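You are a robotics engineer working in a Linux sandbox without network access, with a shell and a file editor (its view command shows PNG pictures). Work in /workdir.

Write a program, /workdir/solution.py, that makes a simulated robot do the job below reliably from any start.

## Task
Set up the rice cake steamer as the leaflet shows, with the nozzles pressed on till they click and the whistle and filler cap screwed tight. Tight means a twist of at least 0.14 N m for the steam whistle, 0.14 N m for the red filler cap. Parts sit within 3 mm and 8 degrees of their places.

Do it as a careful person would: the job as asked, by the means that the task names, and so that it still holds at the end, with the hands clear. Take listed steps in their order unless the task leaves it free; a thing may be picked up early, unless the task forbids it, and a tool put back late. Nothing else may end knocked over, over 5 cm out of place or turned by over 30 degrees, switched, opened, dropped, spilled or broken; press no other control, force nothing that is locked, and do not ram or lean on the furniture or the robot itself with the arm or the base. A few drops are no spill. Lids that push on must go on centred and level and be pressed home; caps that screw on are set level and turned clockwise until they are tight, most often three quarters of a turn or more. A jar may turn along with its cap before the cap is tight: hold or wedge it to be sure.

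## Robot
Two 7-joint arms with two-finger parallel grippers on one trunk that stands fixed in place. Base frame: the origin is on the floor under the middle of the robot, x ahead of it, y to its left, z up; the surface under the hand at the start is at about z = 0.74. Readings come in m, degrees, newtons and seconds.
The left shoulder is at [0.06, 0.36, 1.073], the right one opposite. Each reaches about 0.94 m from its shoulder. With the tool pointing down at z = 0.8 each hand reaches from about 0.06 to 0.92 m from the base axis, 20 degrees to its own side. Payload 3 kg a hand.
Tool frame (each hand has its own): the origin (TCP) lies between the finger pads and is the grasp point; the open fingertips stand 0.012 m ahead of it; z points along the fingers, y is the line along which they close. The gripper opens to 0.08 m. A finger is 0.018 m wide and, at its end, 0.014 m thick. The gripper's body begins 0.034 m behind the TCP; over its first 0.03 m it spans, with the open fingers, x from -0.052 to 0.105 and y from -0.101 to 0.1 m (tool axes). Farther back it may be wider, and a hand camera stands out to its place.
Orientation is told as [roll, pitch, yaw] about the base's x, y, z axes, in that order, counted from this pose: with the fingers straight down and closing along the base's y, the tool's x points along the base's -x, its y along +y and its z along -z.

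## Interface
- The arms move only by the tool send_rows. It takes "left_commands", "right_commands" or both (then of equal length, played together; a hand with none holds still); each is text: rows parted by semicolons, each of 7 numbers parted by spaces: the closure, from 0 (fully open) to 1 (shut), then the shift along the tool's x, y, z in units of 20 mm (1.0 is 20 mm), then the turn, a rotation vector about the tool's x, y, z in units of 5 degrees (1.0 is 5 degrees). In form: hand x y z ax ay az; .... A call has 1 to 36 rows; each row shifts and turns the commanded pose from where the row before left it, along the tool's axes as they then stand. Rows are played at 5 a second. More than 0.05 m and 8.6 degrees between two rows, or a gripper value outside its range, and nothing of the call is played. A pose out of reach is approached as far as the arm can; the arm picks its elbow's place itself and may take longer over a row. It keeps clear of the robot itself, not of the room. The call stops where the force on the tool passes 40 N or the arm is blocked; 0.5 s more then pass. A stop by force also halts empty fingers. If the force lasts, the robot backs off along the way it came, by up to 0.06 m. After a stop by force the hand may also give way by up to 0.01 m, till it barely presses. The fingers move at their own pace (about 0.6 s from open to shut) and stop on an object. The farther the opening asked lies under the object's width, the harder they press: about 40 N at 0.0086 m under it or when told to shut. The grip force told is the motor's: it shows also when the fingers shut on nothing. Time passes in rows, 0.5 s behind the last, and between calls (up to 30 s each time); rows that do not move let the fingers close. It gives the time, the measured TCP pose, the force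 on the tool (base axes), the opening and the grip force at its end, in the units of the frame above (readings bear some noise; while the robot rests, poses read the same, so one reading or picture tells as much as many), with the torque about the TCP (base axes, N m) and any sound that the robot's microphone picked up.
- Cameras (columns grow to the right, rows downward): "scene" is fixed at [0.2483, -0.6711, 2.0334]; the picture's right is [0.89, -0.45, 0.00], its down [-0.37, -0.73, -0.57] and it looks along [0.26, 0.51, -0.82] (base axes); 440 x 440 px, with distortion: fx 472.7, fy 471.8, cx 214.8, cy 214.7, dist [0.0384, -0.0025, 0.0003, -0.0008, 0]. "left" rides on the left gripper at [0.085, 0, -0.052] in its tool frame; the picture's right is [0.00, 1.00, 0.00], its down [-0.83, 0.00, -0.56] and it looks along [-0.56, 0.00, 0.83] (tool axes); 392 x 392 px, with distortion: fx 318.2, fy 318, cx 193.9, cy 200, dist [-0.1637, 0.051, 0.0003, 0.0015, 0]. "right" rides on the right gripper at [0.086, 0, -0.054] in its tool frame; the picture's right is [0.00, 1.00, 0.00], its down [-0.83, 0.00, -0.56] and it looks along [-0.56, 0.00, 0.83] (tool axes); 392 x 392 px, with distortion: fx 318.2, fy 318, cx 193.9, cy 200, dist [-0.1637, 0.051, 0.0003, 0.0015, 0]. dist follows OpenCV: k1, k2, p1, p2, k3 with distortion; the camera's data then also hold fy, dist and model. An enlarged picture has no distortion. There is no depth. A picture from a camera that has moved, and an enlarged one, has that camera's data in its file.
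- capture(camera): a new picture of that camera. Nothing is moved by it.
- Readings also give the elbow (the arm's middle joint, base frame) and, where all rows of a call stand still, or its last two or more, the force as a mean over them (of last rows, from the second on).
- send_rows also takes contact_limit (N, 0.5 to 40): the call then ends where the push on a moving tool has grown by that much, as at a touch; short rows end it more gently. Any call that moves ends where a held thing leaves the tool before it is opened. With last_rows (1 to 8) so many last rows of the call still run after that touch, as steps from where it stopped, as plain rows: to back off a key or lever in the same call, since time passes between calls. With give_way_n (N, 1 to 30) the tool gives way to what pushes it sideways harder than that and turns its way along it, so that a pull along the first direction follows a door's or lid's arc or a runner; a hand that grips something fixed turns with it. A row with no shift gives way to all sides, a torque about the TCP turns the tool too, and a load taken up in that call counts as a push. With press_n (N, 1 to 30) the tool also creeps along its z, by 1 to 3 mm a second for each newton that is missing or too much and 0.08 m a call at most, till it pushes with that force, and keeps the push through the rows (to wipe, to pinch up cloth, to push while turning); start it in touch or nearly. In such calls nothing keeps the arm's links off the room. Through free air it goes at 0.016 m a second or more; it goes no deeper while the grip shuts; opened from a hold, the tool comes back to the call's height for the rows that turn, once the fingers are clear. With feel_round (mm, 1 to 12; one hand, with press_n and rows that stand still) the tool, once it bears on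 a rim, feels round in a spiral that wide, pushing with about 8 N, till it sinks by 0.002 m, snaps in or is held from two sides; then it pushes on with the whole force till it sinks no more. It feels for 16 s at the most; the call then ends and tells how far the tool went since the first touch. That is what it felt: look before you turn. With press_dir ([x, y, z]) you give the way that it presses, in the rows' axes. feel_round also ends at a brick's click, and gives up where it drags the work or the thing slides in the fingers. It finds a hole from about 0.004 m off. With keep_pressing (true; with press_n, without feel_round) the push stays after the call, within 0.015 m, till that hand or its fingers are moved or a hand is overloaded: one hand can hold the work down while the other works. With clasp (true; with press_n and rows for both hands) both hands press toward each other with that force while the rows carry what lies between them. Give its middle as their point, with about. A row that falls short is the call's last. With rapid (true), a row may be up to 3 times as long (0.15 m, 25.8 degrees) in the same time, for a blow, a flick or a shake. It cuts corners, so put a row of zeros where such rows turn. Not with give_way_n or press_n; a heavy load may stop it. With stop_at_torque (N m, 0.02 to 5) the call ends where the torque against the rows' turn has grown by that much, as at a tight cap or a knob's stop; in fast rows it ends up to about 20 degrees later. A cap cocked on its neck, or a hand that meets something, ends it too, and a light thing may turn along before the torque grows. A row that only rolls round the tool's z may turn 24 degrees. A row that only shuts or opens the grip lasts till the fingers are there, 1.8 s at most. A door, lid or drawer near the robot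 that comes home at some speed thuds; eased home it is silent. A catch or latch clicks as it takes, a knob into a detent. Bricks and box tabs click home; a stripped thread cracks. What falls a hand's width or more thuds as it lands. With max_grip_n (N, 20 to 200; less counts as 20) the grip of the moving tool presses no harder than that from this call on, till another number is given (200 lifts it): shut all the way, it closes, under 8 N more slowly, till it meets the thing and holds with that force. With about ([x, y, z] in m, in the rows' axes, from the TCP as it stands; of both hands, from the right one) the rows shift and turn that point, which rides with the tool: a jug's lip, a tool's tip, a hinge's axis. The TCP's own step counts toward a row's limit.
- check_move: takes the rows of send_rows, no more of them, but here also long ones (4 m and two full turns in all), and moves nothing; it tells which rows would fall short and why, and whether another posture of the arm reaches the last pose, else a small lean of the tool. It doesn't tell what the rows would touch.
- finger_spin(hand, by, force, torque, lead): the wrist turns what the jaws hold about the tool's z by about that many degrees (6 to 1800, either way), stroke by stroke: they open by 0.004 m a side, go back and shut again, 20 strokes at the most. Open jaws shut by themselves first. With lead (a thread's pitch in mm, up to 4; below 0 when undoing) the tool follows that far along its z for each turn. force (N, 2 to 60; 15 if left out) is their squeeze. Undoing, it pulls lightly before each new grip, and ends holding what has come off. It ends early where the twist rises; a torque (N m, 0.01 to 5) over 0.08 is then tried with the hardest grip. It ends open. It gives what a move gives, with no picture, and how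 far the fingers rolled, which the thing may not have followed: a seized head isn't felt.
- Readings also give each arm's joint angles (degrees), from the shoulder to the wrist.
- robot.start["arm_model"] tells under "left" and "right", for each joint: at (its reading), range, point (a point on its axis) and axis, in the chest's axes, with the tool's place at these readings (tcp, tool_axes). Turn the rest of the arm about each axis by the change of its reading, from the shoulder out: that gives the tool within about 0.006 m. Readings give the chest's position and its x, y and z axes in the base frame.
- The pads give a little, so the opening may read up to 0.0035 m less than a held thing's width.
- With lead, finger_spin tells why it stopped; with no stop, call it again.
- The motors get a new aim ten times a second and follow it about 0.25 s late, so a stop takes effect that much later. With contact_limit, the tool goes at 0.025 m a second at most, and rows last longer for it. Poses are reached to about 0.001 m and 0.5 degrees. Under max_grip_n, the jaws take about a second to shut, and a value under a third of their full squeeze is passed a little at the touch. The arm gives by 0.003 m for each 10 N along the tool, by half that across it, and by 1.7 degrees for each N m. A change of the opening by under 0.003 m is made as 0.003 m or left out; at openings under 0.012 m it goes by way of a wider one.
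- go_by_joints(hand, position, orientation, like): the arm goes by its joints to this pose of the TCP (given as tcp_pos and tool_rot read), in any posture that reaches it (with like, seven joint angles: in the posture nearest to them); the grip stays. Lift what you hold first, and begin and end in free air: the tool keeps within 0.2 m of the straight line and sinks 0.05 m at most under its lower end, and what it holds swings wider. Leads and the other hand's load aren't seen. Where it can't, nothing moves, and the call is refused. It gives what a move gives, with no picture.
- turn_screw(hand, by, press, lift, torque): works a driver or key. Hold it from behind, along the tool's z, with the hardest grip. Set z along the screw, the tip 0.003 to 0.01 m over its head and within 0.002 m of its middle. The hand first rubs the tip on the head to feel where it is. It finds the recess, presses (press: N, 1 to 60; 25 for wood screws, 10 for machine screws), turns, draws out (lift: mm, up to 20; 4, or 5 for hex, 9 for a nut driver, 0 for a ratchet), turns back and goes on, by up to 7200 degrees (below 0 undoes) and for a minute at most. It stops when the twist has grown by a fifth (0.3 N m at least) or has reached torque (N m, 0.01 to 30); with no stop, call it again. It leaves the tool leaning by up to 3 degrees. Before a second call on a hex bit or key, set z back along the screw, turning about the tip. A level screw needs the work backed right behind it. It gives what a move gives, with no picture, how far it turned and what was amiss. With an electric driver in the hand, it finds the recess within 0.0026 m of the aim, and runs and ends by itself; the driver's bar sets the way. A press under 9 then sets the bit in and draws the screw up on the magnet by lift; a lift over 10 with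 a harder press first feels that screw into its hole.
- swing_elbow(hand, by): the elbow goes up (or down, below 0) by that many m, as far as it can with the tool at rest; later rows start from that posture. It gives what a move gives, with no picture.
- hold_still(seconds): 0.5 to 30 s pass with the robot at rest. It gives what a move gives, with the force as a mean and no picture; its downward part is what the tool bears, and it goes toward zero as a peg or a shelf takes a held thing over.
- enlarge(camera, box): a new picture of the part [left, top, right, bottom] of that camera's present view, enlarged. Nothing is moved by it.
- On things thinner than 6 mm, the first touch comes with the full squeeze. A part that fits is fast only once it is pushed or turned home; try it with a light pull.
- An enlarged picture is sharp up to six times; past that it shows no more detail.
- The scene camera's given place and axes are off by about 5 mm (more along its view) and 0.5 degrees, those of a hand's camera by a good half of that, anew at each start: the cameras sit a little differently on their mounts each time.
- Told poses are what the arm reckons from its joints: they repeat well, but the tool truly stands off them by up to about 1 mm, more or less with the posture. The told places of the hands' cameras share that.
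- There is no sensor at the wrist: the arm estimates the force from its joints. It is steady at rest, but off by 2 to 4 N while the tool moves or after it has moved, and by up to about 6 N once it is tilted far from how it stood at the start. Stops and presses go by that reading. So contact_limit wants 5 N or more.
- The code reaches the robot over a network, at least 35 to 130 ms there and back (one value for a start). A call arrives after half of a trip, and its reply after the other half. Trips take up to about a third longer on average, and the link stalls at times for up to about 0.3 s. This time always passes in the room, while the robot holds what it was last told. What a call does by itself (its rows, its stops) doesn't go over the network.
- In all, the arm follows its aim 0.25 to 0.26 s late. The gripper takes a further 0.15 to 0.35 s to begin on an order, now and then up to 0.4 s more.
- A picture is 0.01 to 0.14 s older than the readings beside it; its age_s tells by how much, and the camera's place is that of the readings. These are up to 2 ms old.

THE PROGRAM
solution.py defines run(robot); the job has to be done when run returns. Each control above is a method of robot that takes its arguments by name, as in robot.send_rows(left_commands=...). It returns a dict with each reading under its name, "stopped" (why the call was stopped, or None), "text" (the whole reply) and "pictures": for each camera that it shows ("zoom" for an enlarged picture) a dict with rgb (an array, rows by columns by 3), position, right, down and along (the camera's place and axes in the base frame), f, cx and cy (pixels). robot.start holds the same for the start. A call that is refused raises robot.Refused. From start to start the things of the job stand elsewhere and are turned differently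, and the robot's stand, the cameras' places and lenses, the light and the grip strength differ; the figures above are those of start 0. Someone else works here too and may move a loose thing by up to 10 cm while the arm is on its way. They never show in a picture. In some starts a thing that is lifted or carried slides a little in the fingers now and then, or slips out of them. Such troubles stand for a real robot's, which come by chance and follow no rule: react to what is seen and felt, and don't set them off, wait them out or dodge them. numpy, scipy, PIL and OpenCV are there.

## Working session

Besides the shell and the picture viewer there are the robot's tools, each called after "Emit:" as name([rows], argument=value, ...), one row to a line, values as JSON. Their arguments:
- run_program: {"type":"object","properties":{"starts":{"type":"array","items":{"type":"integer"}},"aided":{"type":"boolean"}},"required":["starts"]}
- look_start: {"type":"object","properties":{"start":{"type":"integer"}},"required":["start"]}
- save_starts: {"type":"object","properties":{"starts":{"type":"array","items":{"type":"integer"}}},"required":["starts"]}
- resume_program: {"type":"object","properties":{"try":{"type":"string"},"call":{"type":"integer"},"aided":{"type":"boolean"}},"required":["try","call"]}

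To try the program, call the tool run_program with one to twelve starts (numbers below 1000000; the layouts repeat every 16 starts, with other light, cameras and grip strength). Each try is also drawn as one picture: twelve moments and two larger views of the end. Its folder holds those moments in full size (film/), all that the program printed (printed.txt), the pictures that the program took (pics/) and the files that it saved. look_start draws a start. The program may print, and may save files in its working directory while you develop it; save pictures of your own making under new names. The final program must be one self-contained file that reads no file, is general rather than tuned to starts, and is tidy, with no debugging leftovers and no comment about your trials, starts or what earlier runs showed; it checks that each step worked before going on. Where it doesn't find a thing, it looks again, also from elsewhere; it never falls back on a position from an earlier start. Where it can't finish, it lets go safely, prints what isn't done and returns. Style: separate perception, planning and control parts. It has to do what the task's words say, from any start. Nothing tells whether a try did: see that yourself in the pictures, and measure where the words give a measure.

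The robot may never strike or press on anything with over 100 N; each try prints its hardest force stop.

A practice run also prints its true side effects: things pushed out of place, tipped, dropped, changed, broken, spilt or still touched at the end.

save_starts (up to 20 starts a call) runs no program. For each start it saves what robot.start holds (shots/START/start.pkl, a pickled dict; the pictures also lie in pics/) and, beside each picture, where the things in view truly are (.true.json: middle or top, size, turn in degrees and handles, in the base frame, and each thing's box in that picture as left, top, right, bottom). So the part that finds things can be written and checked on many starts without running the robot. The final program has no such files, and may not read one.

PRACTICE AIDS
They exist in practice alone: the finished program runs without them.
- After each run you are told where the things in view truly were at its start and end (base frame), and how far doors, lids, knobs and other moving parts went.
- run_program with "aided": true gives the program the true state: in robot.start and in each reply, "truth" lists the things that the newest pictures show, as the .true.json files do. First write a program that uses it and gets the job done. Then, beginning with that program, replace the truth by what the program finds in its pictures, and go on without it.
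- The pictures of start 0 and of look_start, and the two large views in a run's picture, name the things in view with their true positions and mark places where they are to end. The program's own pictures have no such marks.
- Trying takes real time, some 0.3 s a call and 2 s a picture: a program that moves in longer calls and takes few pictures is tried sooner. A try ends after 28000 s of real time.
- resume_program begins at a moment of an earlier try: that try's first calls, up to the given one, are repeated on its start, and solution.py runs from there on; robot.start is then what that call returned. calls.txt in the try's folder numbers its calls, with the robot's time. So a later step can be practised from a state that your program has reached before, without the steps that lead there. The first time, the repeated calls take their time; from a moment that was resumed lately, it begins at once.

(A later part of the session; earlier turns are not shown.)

View /workdir/tmp/a.png

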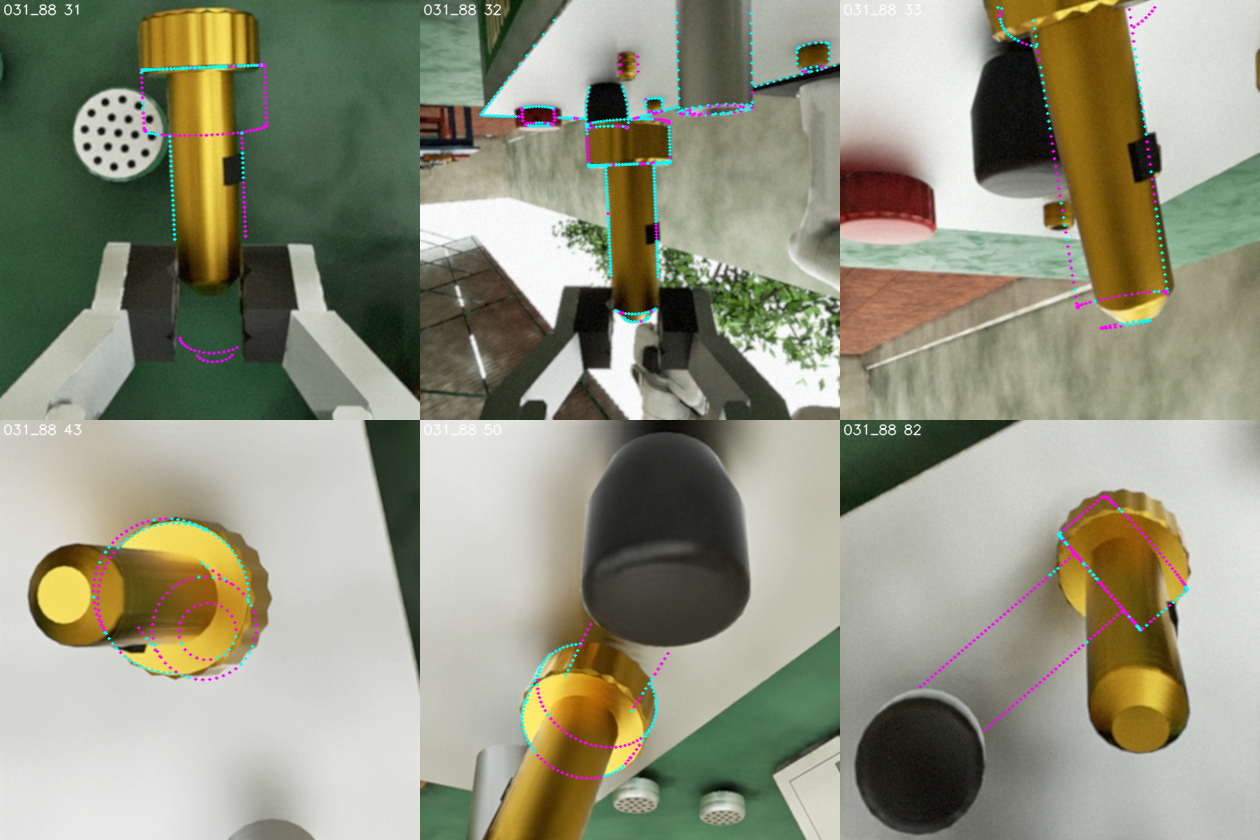

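```bash
cd /workdir && wc -l src/*.py && cat src/50_arm.py src/55_work.py
```

```text
    83 src/00_head.py
   106 src/10_shape.py
   171 src/12_kinds.py
   202 src/20_view.py
   106 src/25_locate.py
   294 src/30_find.py
   123 src/35_scene.py
   155 src/40_reach.py
   331 src/42_plan.py
   148 src/50_arm.py
   346 src/55_work.py
   116 src/60_job.py
  2181 total
# ======================================================================================================
# Control
# ======================================================================================================

class Trouble(Exception):
    """A step has not worked out as it was planned."""


class Replan(Trouble):
    """What was seen or felt at close range calls for another grasp."""


class Arm:
    """One arm with its gripper and its camera."""
    GIVE = 0.4 * MM     # how far the tool stays behind its aim for each newton that it pushes with

    def __init__(self, robot, side):
        self.robot, self.side = robot, side
        self.chain = Chain(robot.start, side)
        self.mount = NOMINAL_MOUNT
        self.heard = set()              # the sounds since this was last cleared
        self.read(robot.start)
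        self.aim = self.pose            # the commanded pose, from which the next row starts
        self.opening = FULL_OPENING     # the commanded opening

    def read(self, reply):
        self.pose = shift(*reply[f'{self.side}_tcp_pos'])
        self.pose[:3, :3] = Rotation.from_euler('xyz', reply[f'{self.side}_tool_rot'], degrees=True).as_matrix()
        self.pose = self.pose @ FINGERS_DOWN
        self.width = reply[f'{self.side}_gripper_width']
        self.force = np.array(reply[f'{self.side}_wrist_force'])
        self.moment = np.array(reply[f'{self.side}_moment'])
        self.roll = reply[f'{self.side}_joint angles'][6]
        self.stopped, self.text = reply['stopped'], reply['text']
        self.heard.update(line for line in self.text.splitlines() if line.startswith('heard'))
        if self.stopped:
            self.aim = self.pose

    def follow(self, poses, **options):
        """Plays one row for each pose. Tells whether they all ran without a stop."""
        for first in range(0, len(poses), 36):
            rows = []
            for pose in poses[first:first + 36]:
                step = difference(inverse(self.aim) @ pose, np.eye(4))
                rows.append([1 - self.opening / FULL_OPENING, *step[:3] / 0.02, *np.degrees(step[3:]) / 5])
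                self.aim = pose
            text = '; '.join(' '.join(f'{value:.5f}' for value in row) for row in rows)
            self.read(self.robot.send_rows(**{f'{self.side}_commands': text}, **options))
            if self.stopped or 'leant on something' in self.text:
                return False
            if 'out of reach' not in self.text:
                error = difference(self.pose, self.aim)
                self.aim = nudged(self.aim, error * np.clip(1 - 0.5 * MM / (length(error[:3]) + 1e-9), 0.25, 1))
        return True

    def travel(self, poses):
        """Goes through free air."""
        if poses and not self.follow([*poses, poses[-1]]):
            raise Trouble(f'the {self.side} arm did not get through ({self.stopped or "it touched something"})')
        if not np.allclose(difference(self.pose, self.aim), 0, atol=[8 * MM] * 3 + [0.08] * 3):
            raise Trouble(f'the {self.side} arm does not reach where it was sent')

    def go(self, pose, step=0.03):
        self.travel(self.chain.between(self.aim, pose, step))

    def feel(self, pose, limit=8, step=5 * MM):
        """Goes slowly and stops at a touch. Tells whether the tool got to the pose."""
        return self.follow([*self.chain.between(self.aim, pose, step, 3), pose], contact_limit=limit)

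    def press(self, force, seconds=1.0, **options):
        """Pushes straight down, and eases off again."""
        down = [float(value) for value in -self.aim[2, :3]]
        self.follow([self.aim] * round(5 * seconds), press_n=force, press_dir=down, **options)
        self.aim = shift(z=-self.GIVE * max(self.force[2], 0)) @ self.pose
        self.follow([self.pose] * 2)

    def straighten(self):
        """Brings the elbow back up, from where long moves let it wander."""
        like = self.chain.postures(self.aim[None])[0][0]
        if np.isfinite(like).all():
            orientation = Rotation.from_matrix((self.aim @ FINGERS_DOWN)[:3, :3]).as_euler('xyz', degrees=True)
            with contextlib.suppress(self.robot.Refused):
                self.read(self.robot.go_by_joints(hand=self.side, position=self.aim[:3, 3].tolist(),
                                                  orientation=orientation.tolist(), like=like.tolist()))

    def set_jaws(self, opening, **options):
        self.opening = min(opening, FULL_OPENING)
        aim = self.aim
        self.follow([aim, aim], **options)
        self.aim = aim

    def shut(self, force=200):
        self.set_jaws(0, max_grip_n=force)

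    def twist(self, steps, enough=np.inf):
        """Rolls the tool clockwise in small steps. Gives the torque (N m) against each of them."""
        torques = []
        while len(torques) < steps and not (len(torques) > 3 and np.mean(torques[-4:]) > enough):
            self.follow([self.aim @ turn(Z, 2.5)] * 2)
            torques.append(self.moment[2])
        return torques

    def spin(self, degrees, **options):
        """Turns what is between the fingers, stroke by stroke, and leaves the wrist with room to roll either way.

        Gives how far the fingers rolled, and whether the twist stopped them.
        """
        reply = self.robot.finger_spin(hand=self.side, by=degrees, **options)
        self.read(reply)
        self.aim = self.pose
        self.set_jaws(self.width + PLAY * (reply[f'{self.side}_gripper_force'] > 2))
        off_middle = self.roll - (self.chain.low[6] + self.chain.high[6]) / 2
        back = self.chain.sense * (off_middle - np.clip(off_middle, -90, 90))
        self.travel([self.aim @ turn(Z, angle) for angle in np.linspace(0, back, 2 + int(abs(back) / 8))])
        return abs(reply['fingers rolled']), 'twist' in (reply['stopped'] or '')

    def picture(self, box):
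        box = [float(value) for value in np.clip(box, 0, PICTURE_SIZE)]
        return self.robot.enlarge(camera=self.side, box=box)['pictures']['zoom']

    def view(self, picture):
        return View(picture, self.pose @ self.mount, [(Shape(boxes=finger_boxes(self.width)), self.pose)])

    def look_around(self):
        """The camera's whole view, at twice its plain sharpness."""
        halves = ((0, PICTURE_SIZE / 2 + 4), (PICTURE_SIZE / 2 - 4, PICTURE_SIZE))
        return self.view(stitched([self.picture((left, top, right, bottom))
                                   for left, right in halves for top, bottom in halves]))

    def look_at(self, *bodies, margin=12 * MM):
        """An enlarged view of the (shape, pose) bodies."""
        lens = self.robot.start['pictures'][self.side]
        back = inverse(self.pose @ self.mount)
        local = np.vstack([transform(back @ pose, shape.corners) for shape, pose in bodies])
        depths = np.maximum(local[:, 2:], 0.03)
        slopes = np.clip(np.vstack([local[:, :2] - margin, local[:, :2] + margin]) / np.tile(depths, (2, 1)), -0.7, 0.7)
        pixels = (lens['cx'], lens['cy']) + lens['f'] * slopes * (1 + lens['dist'][0] * slopes ** 2)
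        half = np.clip(np.ptp(pixels, axis=0).max() / 2, PICTURE_SIZE / 12, PICTURE_SIZE / 2)
        middle = np.clip((pixels.min(0) + pixels.max(0)) / 2, half, PICTURE_SIZE - half)
        return self.view(self.picture([*middle - half, *middle + half]))

    def calibrate(self):
        """Measures how the camera sits on the hand. Tells whether that worked."""
        self.set_jaws(FULL_OPENING)
        mount = camera_mount([self.picture(box) for box in PAD_BOXES], self.width)
        if mount is not None:
            self.mount = mount
        return mount is not None
class Worker:
    """What the two arms can do with things. One works while the other waits, and the scene is kept up to date."""
    TIGHT = 0.17        # N m; a fifth more than is asked, as the torque reading is noisy
    PRESS = 30          # N; more than any nozzle takes to click

    def __init__(self, robot):
        self.arms = {side: Arm(robot, side) for side in PARKED}
        self.scene = Scene()
        self.planner = Planner({side: arm.chain for side, arm in self.arms.items()}, self.scene)
        self.arm = self.arms['left']            # the one that works
        self.held, self.grasp = None, None
        self.venture = np.eye(4)                # the tool's pose at the grasp or the goal that was last made for
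        self.turned = collections.Counter()     # how far each part on a thread has been screwed down

    # Getting about

    def move(self, pose):
        """Takes the working hand over all things to the pose, with room for what it holds to swing between the pads."""
        arm, points = self.arm, hand_points(round(self.arm.width, 3))
        if self.scene.table is None:
            return arm.go(pose)
        if self.held:
            load = transform(self.grasp.hold, self.held.kind.shape.surface(6 * MM))
            points = np.vstack([points, *(transform(turn(Y, swing), load) for swing in (-35, 0, 35))])
        step = 0.03 if self.held else 0.045
        arm.travel(route(arm.chain, self.planner.relief(self.held), arm.aim, pose, points, step))

    def park(self):
        self.move(PARKED[self.arm.side])
        self.arm.straighten()

    def use(self, side):
        if side != self.arm.side and length(self.arm.aim[:3, 3] - PARKED[self.arm.side][:3, 3]) > 0.01:
            self.park()
        self.arm = self.arms[side]

    # Looking

    def survey(self, thorough):
        """Finds all things anew. If thorough, or if some do not show, it looks again from other places."""
        views = []
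        for side in sorted(self.arms, key=lambda side: side != self.arm.side):
            self.use(side)
            self.park()
        for lookouts in LOOKOUTS, OTHER_LOOKOUTS:
            for side, arm in self.arms.items():
                arm.opening = FULL_OPENING
                for lookout in lookouts[side]:
                    arm.go(lookout, 0.045)
                    if arm.mount is NOMINAL_MOUNT:
                        arm.calibrate()
                    views.append(arm.look_around())
                arm.go(PARKED[side], 0.045)
                arm.straighten()
            self.scene.survey(views)
            if self.scene.mounted and not self.review():
                self.scene.survey(views)
            if not (thorough or self.scene.missing()):
                return

    def look_from(self, side, pose):
        self.use(side)
        self.move(pose)
        self.arm.straighten()
        return self.arm.look_around()

    def overlook_steamer(self):
        scene, lid = self.scene, self.scene.the(LID)
        side, pose = self.planner.over_steamer()
        self.arms[side].opening = FULL_OPENING
        fit = locate_lid(scene.levelled(lid.pose), self.look_from(side, pose), bodies(scene.things, lid))
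        if fit.support < 0.5:
            raise Trouble('the lid is not where it was')
        scene.note_lid(fit.pose)

    def review(self):
        """Looks from above at the seats on which parts may sit loosely. Tells whether they are as it was noted."""
        scene, noted = self.scene, set(self.scene.mounted)
        self.overlook_steamer()
        for step in STEPS[1:]:
            kind, seat = step
            if not scene.ready(*step) or scene.covered(*step) or scene.done(step) and kind.fixing != 'set':
                continue
            expected = Thing(kind, shift(z=kind.travel * MM) @ scene.place(*step))
            view, others = self.arm.look_at(expected.body), bodies(scene.steamer(), scene.mounted.get(step))
            if Trace(*expected.body, view, others).share > 0.5:
                thing = scene.mounted.pop(step, expected)
                if is_seated(expected, view, others):
                    scene.mount(thing, seat, kind.fixing == 'set')
        self.park()
        return noted == set(scene.mounted)

    def inspect(self, transfer, wary):
        """Brings the places of a thing and its neighbours up to date. If wary, any change counts as a trouble."""
        self.venture = transfer.grasp.tool
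        gone = self.scene.refresh(self.look_from(transfer.grasp.side, self.planner.vantage(transfer.grasp)))
        if gone and wary:
            raise Trouble(f'the {gone[0].kind.name} is not where it was')

    def in_sight(self, thing, view):
        """Whether enough of the thing should show in the view to tell where it is."""
        return len(Trace(*thing.body, view, bodies(self.scene.things, thing)).points) >= 30

    def sight(self, thing, views, search=4 * MM):
        """Brings a thing's place up to date from close views."""
        fit = locate(thing, views, bodies(self.scene.things, thing), search)
        if fit.support < 0.5 or fit.count < 20:
            raise Trouble(f'the {thing.kind.name} is not where it was')
        return fit.pose

    def sight_boiler(self, transfer):
        """Measures the boiler's place with the hand posed as it will be with the lid, which then hides it."""
        boiler, side = self.scene.the(BOILER), transfer.grasp.side
        tool = transfer.goals[0] @ inverse(transfer.grasp.hold)
        views = [self.look_from(side, shift(*along * boiler.pose[:2, 0], 0.07) @ tool) for along in (0.09, 0, -0.09)]
        boiler.pose = self.sight(boiler, views, 8 * MM)

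    def look_at_held(self, *also):
        """Measures how the thing lies in the hand. Gives the view, which takes in the other bodies, too."""
        arm, thing = self.arm, self.held
        if abs(arm.width - self.grasp.width + MM) > 4 * MM:
            raise Trouble(f'the {thing.kind.name} has slipped in the fingers')
        thing.pose = arm.pose @ self.grasp.hold
        view = arm.look_around() if thing.kind is LID else arm.look_at(thing.body, *also)
        fit = locate_held(thing, view, arm.pose, bodies(self.scene.things, thing))
        if fit.support < 0.45:
            raise Trouble(f'the {thing.kind.name} lies askew in the fingers')
        thing.pose, self.grasp = fit.pose, replace(self.grasp, hold=inverse(arm.pose) @ fit.pose)
        return view

    # Taking and setting down

    def reach_round(self, thing, grasp):
        """Brings the open fingers round the thing, keeping an eye on it."""
        self.use(grasp.side)
        self.venture = grasp.tool
        arm, point = self.arm, transform(inverse(thing.pose), grasp.tool[:3, 3])

        def tool():
            return shift(*transform(thing.pose, point)[:2] - grasp.tool[:2, 3]) @ grasp.tool

        self.move(shift(z=0.06) @ grasp.tool)
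        arm.set_jaws(grasp.opening)
        above, planned_axis = arm.look_at(thing.body), thing.pose[:3, 2]
        thing.pose = self.sight(thing, [above], 8 * MM)
        if is_reversed(thing, above):
            thing.pose = thing.flipped
        if angle_between(thing.pose[:3, 2], planned_axis) > 15:
            raise Replan(f'the {thing.kind.name} does not lie as was thought')
        arm.go(shift(z=0.04) @ tool())
        if not arm.feel(tool()) and arm.pose[2, 3] > grasp.tool[2, 3] + 3 * MM:
            raise Trouble(f'the hand met something over the {thing.kind.name}')
        close = arm.look_at(thing.body)
        if self.in_sight(thing, close):
            self.sight(thing, [close])
            thing.pose = self.sight(thing, [above, close])
            arm.feel(tool())

    def take(self, thing, grasp):
        self.reach_round(thing, grasp)
        self.arm.shut()
        if abs(self.arm.width - grasp.width + MM) > 4 * MM:
            raise Trouble(f'the fingers did not shut on the {thing.kind.name} as they should')

    def pick_up(self, transfer):
        """Lifts the thing a little. If it slides to the pads' edges, which then close further, it is put back."""
        arm, thing = self.arms[transfer.grasp.side], transfer.thing
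        self.take(thing, transfer.grasp)
        self.held, self.grasp, width = thing, transfer.grasp, arm.width
        arm.go(shift(z=0.03) @ arm.aim, 0.01)
        if 1.5 * MM < width - arm.width < width / 2:
            arm.feel(shift(z=-0.03) @ arm.aim, limit=6)
            self.let_go()
            self.planner.shunned.append(self.venture)
            raise Replan(f'the {thing.kind.name} has slid to the fingertips')
        self.look_at_held()

    def let_go(self):
        """Opens the fingers and draws them off upward."""
        arm = self.arm
        if arm.opening < arm.width - 2 * MM:
            arm.set_jaws(arm.width + PLAY + MM)
        self.held = None
        arm.go(shift(z=0.06) @ arm.aim, 0.02)

    def set_down(self):
        """Sets the held thing on a free place of the table."""
        arm, thing = self.arm, self.held
        transfer = self.planner.laying_down(thing, self.grasp)
        if not transfer.thing:
            raise Trouble(f'there is no place to set the {thing.kind.name} down')
        goal = transfer.goals[0]
        self.venture = goal @ inverse(self.grasp.hold)
        self.move(shift(z=0.025) @ self.venture)
        with contextlib.suppress(Trouble):
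            self.look_at_held()
        arm.feel(shift(z=0.015) @ goal @ inverse(self.grasp.hold))
        arm.feel(shift(z=-0.01) @ goal @ inverse(self.grasp.hold), limit=6)
        thing.pose = come_to_rest(thing.kind, goal)
        self.let_go()

    def slide(self, transfer):
        """Slides the steamer over the table by the lid's knob."""
        lid, way = transfer.thing, shift(*(transfer.goals[0] - transfer.thing.pose)[:3, 3])
        self.take(lid, transfer.grasp)
        before = self.arm.pose
        self.arm.go(way @ self.arm.aim, 3 * MM)
        self.scene.move(lid, shift(*(self.arm.pose - before)[:2, 3]) @ lid.pose)
        self.let_go()

    # Mounting

    def aim_at(self, seat):
        """Holds the part over its seat. Gives the part's pose on the seat, as it is seen from there."""
        thing, kind, scene = self.held, self.held.kind, self.scene
        bearer = scene.bearer(kind, seat)
        for _ in range(3):
            hold, transfer = self.grasp.hold, self.planner.mounting(thing, self.grasp, seat)
            if transfer.cost == np.inf:
                break
            goal = transfer.goals[0]
            self.venture = goal @ inverse(hold)
            self.move(self.planner.hover(thing, self.grasp, self.venture))
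            view = self.look_at_held((kind.shape, goal))
            if length(difference(self.grasp.hold, hold)[3:]) < np.radians(3):
                hidden = kind is LID or not self.in_sight(bearer, view)
                return goal if hidden else self.sight(bearer, [view], 6 * MM) @ inverse(bearer.pose) @ goal
        raise Trouble(f'the {kind.name} cannot be set in as it is held')

    def insert(self, goal):
        """Lowers the held part till it bears. Tells whether it has gone into its place, not onto the rim of that."""
        arm, kind = self.arm, self.held.kind
        home = goal @ inverse(self.grasp.hold)

        def height():
            return (arm.pose - home)[2, 3] / MM

        arm.go(shift(z=(kind.sinks + 25) * MM) @ home, 0.01)
        for level, limit, step in (kind.sinks + 12, 8, 5), (kind.sinks + 4, 8, 5), (-6, 6, 3):
            if not arm.feel(shift(z=level * MM) @ home, limit, step * MM):
                break
        if kind.travel + 2.5 < height() < kind.sinks + 4:
            arm.press(9, 3)
        if kind.enters < height() < kind.sinks + 4:
            arm.press(9, feel_round=4)
        return -5 < height() < kind.enters

    def press_home(self, home):
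        """Presses the held nozzle on. Tells whether it clicked, or else stays down with the tool at that height."""
        for options in {}, {'feel_round': 3}:
            if not self.clicked():
                self.arm.press(self.PRESS, 2, **options)
        return self.clicked() or self.arm.pose[2, 3] < home + 1.5 * MM

    def clicked(self):
        return any('snap' in sound or 'click' in sound for sound in self.arm.heard)

    def mount(self, seat):
        """Sets the held part on its seat, and looks whether it has stayed there."""
        arm, thing, kind = self.arm, self.held, self.held.kind
        for _ in range(1 if kind is LID else 3):
            goal = self.aim_at(seat)
            arm.heard.clear()
            if self.insert(goal):
                break
            self.planner.shunned.append(self.venture)
            arm.go(shift(z=0.03) @ arm.aim, 0.01)
        else:
            raise Trouble(f'the {kind.name} does not go into its place')
        home = goal @ inverse(self.grasp.hold)
        fast = kind.fixing == 'set' or kind.fixing == 'press' and self.press_home(home[2, 3])
        thing.pose = shift(*(arm.pose - home)[:2, 3], 0 if fast else kind.travel * MM) @ goal
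        self.let_go()
        if kind is LID:
            self.check_lid(thing, seat)
        elif not self.clicked():
            self.check_seat(thing)
        self.scene.mount(thing, seat, fast)

    def check_lid(self, lid, seat):
        seen = self.sight(lid, [self.arm.look_around()])
        if length((seen - self.scene.place(LID, seat))[:3, 3]) > 4 * MM:
            raise Trouble('the lid does not sit where it should')
        lid.pose = self.scene.levelled(seen)

    def settle_lid(self):
        """Brings a lid that has come up onto the boiler's rim back down, and looks what still sits on it."""
        lid, transfer = self.scene.the(LID), self.planner.settling()
        if transfer.thing:
            self.slide(transfer)
            lid.pose = self.scene.levelled(lid.pose)
            self.survey(thorough=False)
        if lid not in self.scene.fast:
            raise Trouble('the lid rides on the rim of the boiler')

    def check_seat(self, thing):
        if not is_seated(thing, self.arm.look_at(thing.body), bodies(self.scene.things, thing)):
            raise Trouble(f'the {thing.kind.name} does not sit where it should')

    def fasten(self, thing, seat):
        """Presses or screws on a part that sits loosely on its seat, and looks where that has left the steamer."""
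        kind, scene, travel = thing.kind, self.scene, thing.kind.travel * MM
        thing.pose = shift(z=travel) @ scene.place(kind, seat)
        grasp = self.planner.grasp_in_place(kind, thing.pose, self.planner.relief(thing))
        if not grasp:
            raise Trouble(f'no hand can get at the {kind.name} on its seat')
        self.reach_round(thing, grasp)
        self.arm.heard.clear()
        if kind.fixing == 'press':
            self.arm.shut()
        fast = self.press_home(grasp.tool[2, 3] - travel) if kind.fixing == 'press' else self.screw_tight(thing)
        self.let_go()
        if not fast:
            raise Trouble(f'the {kind.name} has not gone fast')
        scene.move(scene.the(LID), self.sight(scene.the(LID), [self.arm.look_around()], 8 * MM))
        thing.pose = scene.place(kind, seat)
        self.check_seat(thing)
        scene.mount(thing, seat, fast)

    def screw_tight(self, thing):
        """Runs the part between the open fingers down its thread. Tells whether it then bears the twist asked.

        A part that jams before half of its way is cocked, and is backed off again.
        """
        arm, kind = self.arm, thing.kind
        start = shift(*(thing.pose - arm.aim)[:2, 3]) @ arm.aim
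        arm.feel(start)
        for _ in range(6):
            rolled, stiff = arm.spin(1440, force=15, torque=0.2, lead=kind.pitch)
            self.turned[thing] += rolled
            cocked = stiff and self.turned[thing] < 180 * kind.travel / kind.pitch
            if cocked:
                arm.spin(-self.turned.pop(thing) - 120, force=40, lead=-kind.pitch)
            arm.feel(shift(*start[:3, 3] - arm.aim[:3, 3] - 3 * MM * Z * (not cocked)) @ arm.aim)
            if stiff and not cocked and self.twist_borne(kind) > self.TIGHT:
                return True
        return False

    def twist_borne(self, kind):
        """The torque (N m) that the part bears, in a grip that slips before it could strip the thread."""
        arm = self.arm
        idle = np.mean(arm.twist(4))
        arm.shut(0.85 / (kind.grips[0][1] * MM))
        torque = np.mean(arm.twist(12, enough=idle + 0.28)[-5:]) - idle
        arm.set_jaws(arm.width + PLAY + MM)
        return torque
```

```bash
cd /workdir && cat src/60_job.py src/42_plan.py
```

```text
# ======================================================================================================
# The job
# ======================================================================================================

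class Job:
    """Goes through the leaflet's steps. After a trouble it frees the hands, takes stock and tries again."""
    TROUBLES_A_STEP = 6
    TRANSFERS_A_TRY = 8

    def __init__(self, robot):
        self.worker = Worker(robot)
        self.scene, self.planner = self.worker.scene, self.worker.planner
        self.troubles = {step: [] for step in STEPS}
        self.failures = (Trouble, robot.Refused)
        self.wary = False       # whether things may have been moved unseen since the last survey

    def next_step(self):
        """The first open step that has not been given up and whose part has something to go onto."""
        return next((step for step in STEPS if not self.scene.done(step) and self.scene.ready(*step)
                     and len(self.troubles[step]) < self.TROUBLES_A_STEP), None)

    def choose(self, kind, seat):
        """The next transfer, planned on a close look at the thing that it takes."""
        if not self.scene.loose(kind):
            raise Trouble(f'no {kind.name} is to be seen')
        inspected = []
        while True:
            choices = [thing for thing in inspected if thing.kind is kind], self.scene.loose(kind)
            transfers = (self.planner.next_transfer(things, seat) for things in choices if things)
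            transfer = next((transfer for transfer in transfers if transfer.thing), None)
            if not transfer:
                raise Trouble(f'no hand can get at the {kind.name}')
            if transfer.thing in inspected:
                return transfer
            self.worker.inspect(transfer, self.wary)
            inspected.append(transfer.thing)

    def carry_out(self, transfer, seat):
        worker = self.worker
        if transfer.ending == 'slide':
            worker.slide(transfer)
        elif transfer.ending == 'set down':
            worker.pick_up(transfer)
            worker.set_down()
        else:
            if transfer.thing.kind is LID:
                worker.sight_boiler(transfer)
            worker.pick_up(transfer)
            worker.mount(seat)

    def bring(self, kind, seat):
        for _ in range(self.TRANSFERS_A_TRY):
            transfer = self.choose(kind, seat)
            self.wary = True
            with contextlib.suppress(Replan):
                self.carry_out(transfer, seat)
            if (kind, seat) in self.scene.mounted:
                return
        raise Trouble(f'the {kind.name} cannot be taken so that it goes in')

    def do(self, kind, seat):
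        if any(big in self.scene.missing() for big in BIG_THINGS):
            raise Trouble('the steamer and what stands by it are not all to be seen')
        if (kind, seat) not in self.scene.mounted:
            self.bring(kind, seat)
        elif kind is LID:
            self.worker.settle_lid()
        if not self.scene.done((kind, seat)):
            self.worker.fasten(self.scene.mounted[kind, seat], seat)

    def free_hands(self):
        worker = self.worker
        for _ in range(2):
            with contextlib.suppress(*self.failures):
                if worker.held and worker.arm.width > 3 * MM:
                    worker.set_down()
        try:
            worker.let_go()
        except self.failures:
            worker.arm.straighten()

    def take_stock(self, thorough=False):
        self.wary = False
        for _ in range(3):
            try:
                return self.worker.survey(thorough)
            except self.failures:
                self.free_hands()

    def run(self):
        self.take_stock()
        while step := self.next_step():
            try:
                self.do(*step)
                if not self.next_step() and not self.worker.review():
                    raise Trouble('not all parts are as they were left')
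            except self.failures as trouble:
                print(f'Trouble with the {step[0].name}: {trouble}.')
                self.troubles[step].append(trouble)
                self.planner.shunned.append(self.worker.venture)
                self.free_hands()
                self.take_stock(thorough=len(self.troubles[step]) % 2 == 0)

    def report(self):
        undone = [step for step in STEPS if not self.scene.done(step)]
        for kind, seat in undone:
            number = f' {kind.seats.index(seat) + 1}' if len(kind.seats) > 1 else ''
            print(f'Not done: {kind.name}{number} ({(self.troubles[kind, seat] or ["its base is missing"])[-1]}).')
        if not undone:
            print('The steamer is set up.')


def run(robot):
    job = Job(robot)
    job.run()
    job.report()
@dataclass
class Grasp:
    tool: np.ndarray
    hold: np.ndarray    # the thing's pose in the tool's frame
    width: float        # of the thing between the shut pads
    opening: float      # of the fingers on their way down
    cost: float
    side: str = ''


@dataclass
class Transfer:
    thing: Thing = None
    grasp: Grasp = None
    goals: tuple = ()   # the thing's poses that would do, the easiest first
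    cost: float = np.inf
    ending: str = 'set down'    # or 'mount', or 'slide' for a thing that is not lifted


PLAY = 9 * MM       # how much wider than a thing the fingers open
SPINS = range(0, 360, 15)
# Ever more thorough searches for a grasp. Each tries turns round the thing, leans of the hand, shifts (mm) of
# the pads off the thing's axis, and slopes of the line along which the fingers close.
SEARCHES = ((SPINS, (0, -8, 8, -16, 16, -26, 26, -38, 38, 46, 54), (0,), (0,)),
            (np.arange(0, 360, 7.5), range(-40, 56, 5), (0, -3.5, 3.5), (0,)),
            (np.arange(0, 360, 7.5), range(-30, 51, 8), (0, -3.5, 3.5), (-8, 8)))


def tool_at(point, closing, lean, offset, width, floor):
    """The tool with its pads round the point, or as near as the floor lets the fingertips."""
    up = unit(Z - closing * closing[2])
    tool = shift(*point)
    tool[:3, :3] = np.c_[np.cross(closing, up), closing, up]
    tool = tool @ FINGERS_DOWN @ shift(offset * MM) @ turn(Y, lean) @ shift(z=-PAD_MIDDLE)
    lowest = tool[2, 3] - np.abs(tool[2, :3]) @ (9 * MM, (width + PLAY) / 2 + 14 * MM, 12.3 * MM)
    return shift(z=max(floor + 2.5 * MM - lowest, 0)) @ tool


def grip_lines(thing, spins):
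    """The level lines along which the fingers can close on the thing: across its axis, or from end to end.

    Each is (the thing's pose, spun to match; point; direction; width; cost).
    """
    kind, pose = thing.kind, thing.pose
    level = np.cross(Z, pose[:3, 2])
    if length(level) > 0.1 and kind is not LID:
        spins = heading(level @ pose[:3, :3]) + np.array([-90, 90])
    for spin in spins:
        spun = pose @ shift(*np.multiply(kind.grip_axis, MM)) @ turn(Z, spin)
        for rank, (height, width) in enumerate(np.multiply(kind.grips, MM)):
            cost = 2 * abs(np.sin(np.radians(spin))) if kind is LID else rank
            yield pose if kind is LID else spun, transform(spun, height * Z), spun[:3, 1], width, cost
        along = np.cross(spun[:3, 1], Z)
        ends = (transform(pose, kind.shape.corners) - thing.middle) @ along
        if abs(tilt_of(pose) - 90) < 12 and np.ptp(ends) + PLAY < FULL_OPENING + 2 * MM:
            middle = thing.middle + along * (ends.min() + ends.max()) / 2
            for angle in (0, -45, 45) if kind.bore else (0,):       # a hollow part is held by its wall
                wall = transform(turn(along, angle), (kind.bore[0] + 1 if kind.bore else 0) * MM * Z)
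                yield spun, middle + wall, along, round(np.ptp(ends), 4), 3 + abs(angle) / 45


def grasps(thing, spins=SPINS, leans=(0,), offsets=(0,), slopes=(0,)):
    """The ways to take the thing, with the hand leaning about the line along which its fingers close.

    On a lying rod they may close aslant, as they swing it square.
    """
    shape = thing.kind.shape
    surface = transform(thing.pose, shape.surface(3 * MM))
    floor = thing.bottom
    for line, lean, offset in itertools.product(grip_lines(thing, spins), leans, offsets):
        pose, point, closing, width, cost = line
        tool, opening = tool_at(point, closing, lean, offset, width, floor), min(width + PLAY, FULL_OPENING)
        hold = inverse(tool) @ pose
        if point[2] < floor + 4.5 * MM or not hand_clears(thing.kind, tuple(np.round(hold, 4).flat), width):
            continue
        rod = tilt_of(pose) > 75 and shape.radius > 1.6 * width
        for slant, slope in itertools.product((0, -20, 20, -35, 35, -50, 50) if rod else (0,), slopes):
            if slant or slope:
                skewed = unit(transform(turn(Z, slant), closing) + np.radians(slope) * Z)
                tool = tool_at(point, skewed, lean, offset, width, floor)
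                near = transform(inverse(tool), surface)
                reach = np.abs(near[np.abs(near @ np.cross(tool[2, :3], Y)) < 16 * MM, 1]).max()
                opening = np.ceil((2 * reach + PLAY) / 0.002) * 0.002
            if opening <= FULL_OPENING and pads_cover(transform(inverse(tool), surface), width):
                yield Grasp(tool, hold, width, opening, cost + abs(slant) / 9 + abs(offset) / 3 + abs(slope) / 2)


def pads_cover(points, width):
    """Whether a thing with these points (in the tool's frame) has its full width well inside the pads' edges."""
    inside = points[(np.abs(points[:, 0]) < 7 * MM) & (np.abs(points[:, 2] - 2.5 * MM) < 5.7 * MM), 1]
    return len(inside) > 0 and np.ptp(inside) > 0.9 * width


@functools.lru_cache(maxsize=256)
def hand_clears(kind, hold, width):
    """Whether the hand touches the thing that it holds with nothing but its pads."""
    points = transform(inverse(np.reshape(hold, (4, 4))), hand_points(width + 2 * MM))
    near = length(points - kind.shape.middle) < kind.shape.radius + 5 * MM
    return np.all(kind.shape.distance(points[near]) > 0.5 * MM)


def come_to_rest(kind, pose):
    """The pose that a thing takes when it is let go on the table in this one."""
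    if tilt_of(pose) <= kind.sway + 1:
        return shift(*pose[:2, 3], TABLE_Z) @ turn(Z, heading(pose[:3, 0]))
    settling = min((rest - tilt_of(pose) for rest in kind.rests), key=abs)
    pose = nudged(pose, np.r_[0, 0, 0, np.radians(settling) * unit(np.cross(Z, pose[:3, 2]))])
    return shift(z=TABLE_Z - Thing(kind, pose).bottom) @ pose


def cheapest(choices, default=Transfer()):
    return min(choices, key=lambda choice: choice.cost, default=default)


class Planner:
    """Chooses what is carried next, by which hand and in which grasp."""
    EASY = 4.5      # the cost up to which a grasp needs no second thought
    DETOUR = 3      # the cost of setting something down on the way
    LONG_WAY = 30   # the cost of a way to the seat that needs more than one such detour
    SLIDE = 0.03    # how far the steamer is slid to make room
    DROP = 6 * MM   # how far over the table a low thing may be let go, if the fingertips touch first

    def __init__(self, chains, scene):
        self.chains, self.scene = chains, scene
        self.shunned = []       # tool poses that have led to trouble

    def costs(self, sides, relief, poses, openings):
        """The poses' costs for each of the arms, raised where a like pose has led to trouble."""
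        alike = [sum(np.allclose(pose, other, atol=(0.35, 0.35, 0.35, 0.015)) for other in self.shunned)
                 for pose in poses]
        return pose_costs([self.chains[side] for side in sides], relief, poses, openings) + 1.5 * np.array(alike)

    def relief(self, *left_out):
        return Relief(self.scene.table, [thing for thing in self.scene.things if thing not in left_out])

    def picks(self, thing, relief):
        """The grasps that an arm has room for, the easiest first."""
        picks = []
        for search in SEARCHES:
            options = list(grasps(thing, *search))
            costs = self.costs(self.chains, relief, [g.tool for g in options], [g.opening for g in options])
            picks += [replace(grasp, side=side, cost=grasp.cost + cost) for side, row in zip(self.chains, costs)
                      for grasp, cost in zip(options, row) if cost < np.inf]
            if sum(pick.cost < self.EASY or search is not SEARCHES[0] for pick in picks) > 3:
                break
        return sorted(picks, key=lambda pick: pick.cost)

    def put(self, thing, grasp, goals, relief):
        """The transfer of a thing that is held in this grasp."""
        tools = [goal @ inverse(grasp.hold) for goal in goals]
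        costs = self.costs([grasp.side], relief, tools, grasp.width + PLAY)[0]
        return Transfer(thing, grasp, [goals[i] for i in np.argsort(costs)], grasp.cost + costs.min(initial=np.inf))

    def transfer(self, thing, picks, goals, relief):
        """The easiest way to bring a thing to one of the goals."""
        best, tried = Transfer(), set()
        for grasp in itertools.takewhile(lambda grasp: grasp.cost + 1 < best.cost, picks):
            hold = (grasp.side, *np.round(grasp.hold, 3).flat)
            if hold not in tried:
                tried.add(hold)
                best = cheapest([best, self.put(thing, grasp, goals, relief)])
        return best

    def grasp_in_place(self, kind, pose, relief):
        """The easiest grasp from straight above of a part on its seat, or None."""
        options = [grasp for grasp in grasps(Thing(kind, pose)) if not grasp.cost]
        costs = self.costs(self.chains, relief, [g.tool for g in options], options[0].opening)
        return cheapest([replace(grasp, side=side, cost=cost) for side, row in zip(self.chains, costs)
                         for grasp, cost in zip(options, row) if cost < np.inf], None)

    def first_in_reach(self, side, poses, opening, *left_out):
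        costs = pose_costs([self.chains[side]], self.relief(*left_out), poses, opening)[0]
        return next((pose for pose, cost in zip(poses, costs) if cost < np.inf), poses[-1])

    def vantage(self, grasp):
        """A pose from which the hand's camera overlooks the place of the grasp: a high, upright one if that can be."""
        yaw = self.chains[grasp.side].lean_and_yaw(grasp.tool)[1]
        upright = shift(*grasp.tool[:3, 3]) @ turn(Z, yaw) @ FINGERS_DOWN
        poses = [shift(z=height) @ pose for height in (0.16, 0.11, 0.06) for pose in (upright, grasp.tool)]
        return self.first_in_reach(grasp.side, poses, FULL_OPENING)

    def hover(self, thing, grasp, tool):
        """A pose over that of the tool, from which the camera sees both the held part and its seat."""
        height = (thing.kind.sinks + (85 if thing.kind is LID else 35)) * MM
        poses = [shift(*-back * tool[:2, 2], height) @ tool for back in (0.05, 0)]
        return self.first_in_reach(grasp.side, poses, grasp.width, thing)

    def over_steamer(self):
        """The arm and the pose from which a hand's camera looks down on all the seats."""
        lid = self.scene.the(LID).pose
        poses = [lid @ turn(Z, spin) @ shift(0.04, 0, 0.27) @ turn(Y, 20) @ FINGERS_DOWN for spin in SPINS]
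        costs = self.costs(self.chains, self.relief(), poses, FULL_OPENING)
        arm, best = np.unravel_index(costs.argmin(), costs.shape)
        return list(self.chains)[arm], poses[best]

    def seat_goals(self, kind, seat):
        """The poses of a part on its seat. The lid goes on so that its two threads can be reached."""
        place = self.scene.place(kind, seat)
        if kind is not LID:
            return [place @ turn(Z, spin) for spin in SPINS]
        goals, relief = [place, place @ turn(Z, 180)], self.relief(self.scene.the(LID))
        return [goal for goal in goals
                if all(self.grasp_in_place(part, goal @ shift(*np.multiply(part.seats[0], MM)), relief)
                       for part in (CAP, WHISTLE))] or goals

    def table_goals(self, kind, tilt, relief):
        """Poses of a tilted thing at free places. A thing that stays lying is laid so that it can be stood up."""
        rest = shift(z=TABLE_Z + self.DROP * (kind is CAP or abs(tilt) > kind.sway)) @ resting(kind.shape, tilt)
        spots, surface = relief.free_spots(self.chains.values(), kind.shape.radius), kind.shape.surface(6 * MM)
        goals = [shift(*spot) @ turn(Z, bearing) @ rest for spot in spots for bearing in SPINS[::2]]
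        goals = [goal for goal in goals if relief.room(transform(goal, surface) + MM * Z) > 7]
        righting = [grasp for grasp in grasps(Thing(kind, rest), leans=(-26,)) if grasp.hold[2, 2] < 0.2]
        if abs(tilt) <= kind.sway or not goals or not righting:
            return goals
        grasp = min(righting, key=lambda grasp: grasp.cost + grasp.hold[2, 2])
        tools = [goal @ inverse(rest) @ grasp.tool for goal in goals]
        costs = self.costs(self.chains, relief, tools, grasp.opening).min(0)
        return [goal for goal, cost in zip(goals, costs) if cost <= costs.min() + 1]

    def staging(self, thing, picks, relief):
        """A transfer to a free place on the table, where the thing then stands as nearly upright as can be."""
        kind = thing.kind
        standing = [np.linspace(-kind.sway, kind.sway, 5 if kind.sway > 20 else 3)] if kind.sway else []
        lying = [(-tilt, tilt) for rest in kind.rests[1:] for tilt in (rest, rest + 8)]
        for tilts in standing + lying if picks else ():
            options = [self.transfer(thing, picks, self.table_goals(kind, tilt, relief), relief) for tilt in tilts]
            best = cheapest(replace(option, cost=option.cost + 2 * bool(tilt)) for option, tilt in zip(options, tilts))
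            if best.thing:
                return best
        return Transfer()

    def laying_down(self, thing, grasp):
        """A transfer of a held thing to the table: as for staging if the hand can do that, else at any tilt."""
        relief = self.relief(thing)
        best = self.staging(thing, [grasp], relief)
        return best if best.thing else cheapest(
            self.transfer(thing, [grasp], self.table_goals(thing.kind, tilt, relief), relief) for tilt in SPINS)

    def relief_round(self, thing, seat, *ignored):
        """The relief for bringing a thing to the seat. The fingers may touch the nozzle that it goes onto."""
        bearer = self.scene.bearer(thing.kind, seat)
        return self.relief(thing, *ignored, bearer if bearer.kind is NOZZLE else None)

    def mounting(self, thing, grasp, seat):
        """The transfer of a held part to its seat."""
        return self.put(thing, grasp, self.seat_goals(thing.kind, seat), self.relief_round(thing, seat))

    def toward_seat(self, thing, seat, ignored=()):
        """The first transfer on the thing's easiest way to the seat, with the cost of the whole way.

        A lying part with two like ends is stood up first, so that it can be seen which end is up.
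        """
        kind, relief = thing.kind, self.relief_round(thing, seat, *ignored)
        picks, goals = self.picks(thing, relief), self.seat_goals(kind, seat)
        doubtful = kind.bore and tilt_of(thing.pose) > 45
        direct = Transfer() if doubtful else replace(self.transfer(thing, picks, goals, relief), ending='mount')
        staging = Transfer() if direct.cost < 2 * self.EASY else self.staging(thing, picks, relief)
        if staging.thing:
            staged = Thing(kind, come_to_rest(kind, staging.goals[0]))
            onward = self.transfer(staged, self.picks(staged, relief), goals, relief).cost
            righted = tilt_of(staged.pose) < tilt_of(thing.pose) - 20
            freed = length(staged.middle - thing.middle) > 0.05
            staging.cost += self.DETOUR + min(onward, self.LONG_WAY + (0 if righted else 10 if freed else np.inf))
        return cheapest([direct, staging])

    def clearing(self, thing, seat):
        """A transfer that takes one of the parts which hem the thing in to a free place. The pusher goes last."""
        near = [other for other in self.scene.loose(*PARTS) if 0 < length(other.middle - thing.middle) < 0.5]
        for movable in [other for other in near if other.kind is not PUSHER], near:
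            while movable and (wish := self.toward_seat(thing, seat, movable)).thing:
                limb = self.limb_points(wish.grasp)
                in_way = [other for other in movable if Relief(self.scene.table, [other]).room(limb) < 7]
                transfer = cheapest(map(self.aside, in_way))
                if transfer.thing or not in_way:
                    return replace(transfer, cost=transfer.cost + self.DETOUR + wish.cost)
                movable = [other for other in movable if other not in in_way]
        return Transfer()

    def limb_points(self, grasp):
        balls = self.chains[grasp.side].postures(grasp.tool[None])[1][0]
        return np.vstack([transform(grasp.tool, hand_points(grasp.opening)), arm_points(balls)])

    def aside(self, thing):
        thing = self.scene.topmost(thing)
        relief = self.relief(thing)
        return self.staging(thing, self.picks(thing, relief), relief)

    def sliding(self, thing):
        """A transfer that slides the steamer, by the lid's knob, a little away from a thing that it hems in."""
        scene = self.scene
        lid, boiler, relief = scene.the(LID), scene.the(BOILER), self.relief(thing, *scene.steamer())
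        walls = transform(boiler.pose, BOILER.shape.surface(6 * MM))
        if not scene.mounted or thing.bottom > lid.bottom or length(walls - thing.middle).min() > 0.1:
            return Transfer()
        away = heading(walls[length(walls - thing.middle).argmin()] - thing.middle)
        moves = [shift(*transform(turn(Z, away + aside), self.SLIDE * X)) for aside in (0, -25, 25, -50, 50)]
        goals = [move @ lid.pose for move in moves if relief.room(transform(move, walls) + 3 * MM * Z) > 1
                 and length(transform(move, boiler.middle) - scene.first_seen[BOILER]) < 1.4 * self.SLIDE]
        return replace(self.transfer(lid, self.picks(lid, self.relief(lid)), goals[:1], relief), ending='slide')

    def settling(self):
        """A transfer that slides a lid which rides on the boiler's rim toward its low side, where it drops in."""
        lid, relief = self.scene.the(LID), self.relief(*self.scene.steamer())
        goal = shift(*self.SLIDE / 2 * unit(lid.pose[:2, 2])) @ lid.pose
        return replace(self.transfer(lid, self.picks(lid, self.relief(lid)), [goal], relief), ending='slide')

    def next_transfer(self, things, seat):
        """What to carry next so that one of the things gets to the seat. What lies loose on the lid goes first."""
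        strays = [thing for thing in self.scene.loose(*PARTS) if thing.bottom > TABLE_Z + 0.06]
        best = cheapest(self.toward_seat(stray, seat) if stray.kind is things[0].kind else self.aside(stray)
                        for stray in strays)
        if best.thing:
            return best
        bare = [thing for thing in things if self.scene.topmost(thing) is thing]
        best = cheapest(self.toward_seat(thing, seat) for thing in bare) if bare else self.aside(things[0])
        if best.cost > self.LONG_WAY or best.grasp.cost > self.EASY + self.DETOUR:
            best = cheapest([best, *(self.clearing(thing, seat) for thing in bare)])
        return best if best.thing else self.sliding(things[0])


def post(x, y, lean, yaw=0):
    return shift(x, y, TABLE_Z + 0.43) @ turn(Z, yaw) @ turn(Y, lean) @ FINGERS_DOWN


# Tool poses from which the hands' cameras see the whole table between them, and where an idle hand waits.
LOOKOUTS = {'left': [post(0.48, 0.24, 30), post(0.67, 0.22, 15), post(0.68, 0.54, 15), post(0.48, 0.55, 30)],
            'right': [post(0.48, -0.08, 30), post(0.65, -0.10, 15), post(0.68, -0.40, 15), post(0.48, -0.40, 30)]}
OTHER_LOOKOUTS = {
    'left': [post(0.36, 0.30, 32), post(0.76, 0.34, 0), post(0.72, 0.62, 0, 25), post(0.45, 0.66, 30, 30)],
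    'right': [post(0.36, -0.05, 32), post(0.66, 0.02, 0), post(0.76, -0.28, 0), post(0.38, -0.35, 32, -20)]}
PARKED = {'left': post(0.36, 0.50, 10), 'right': post(0.36, -0.40, 10)}
```

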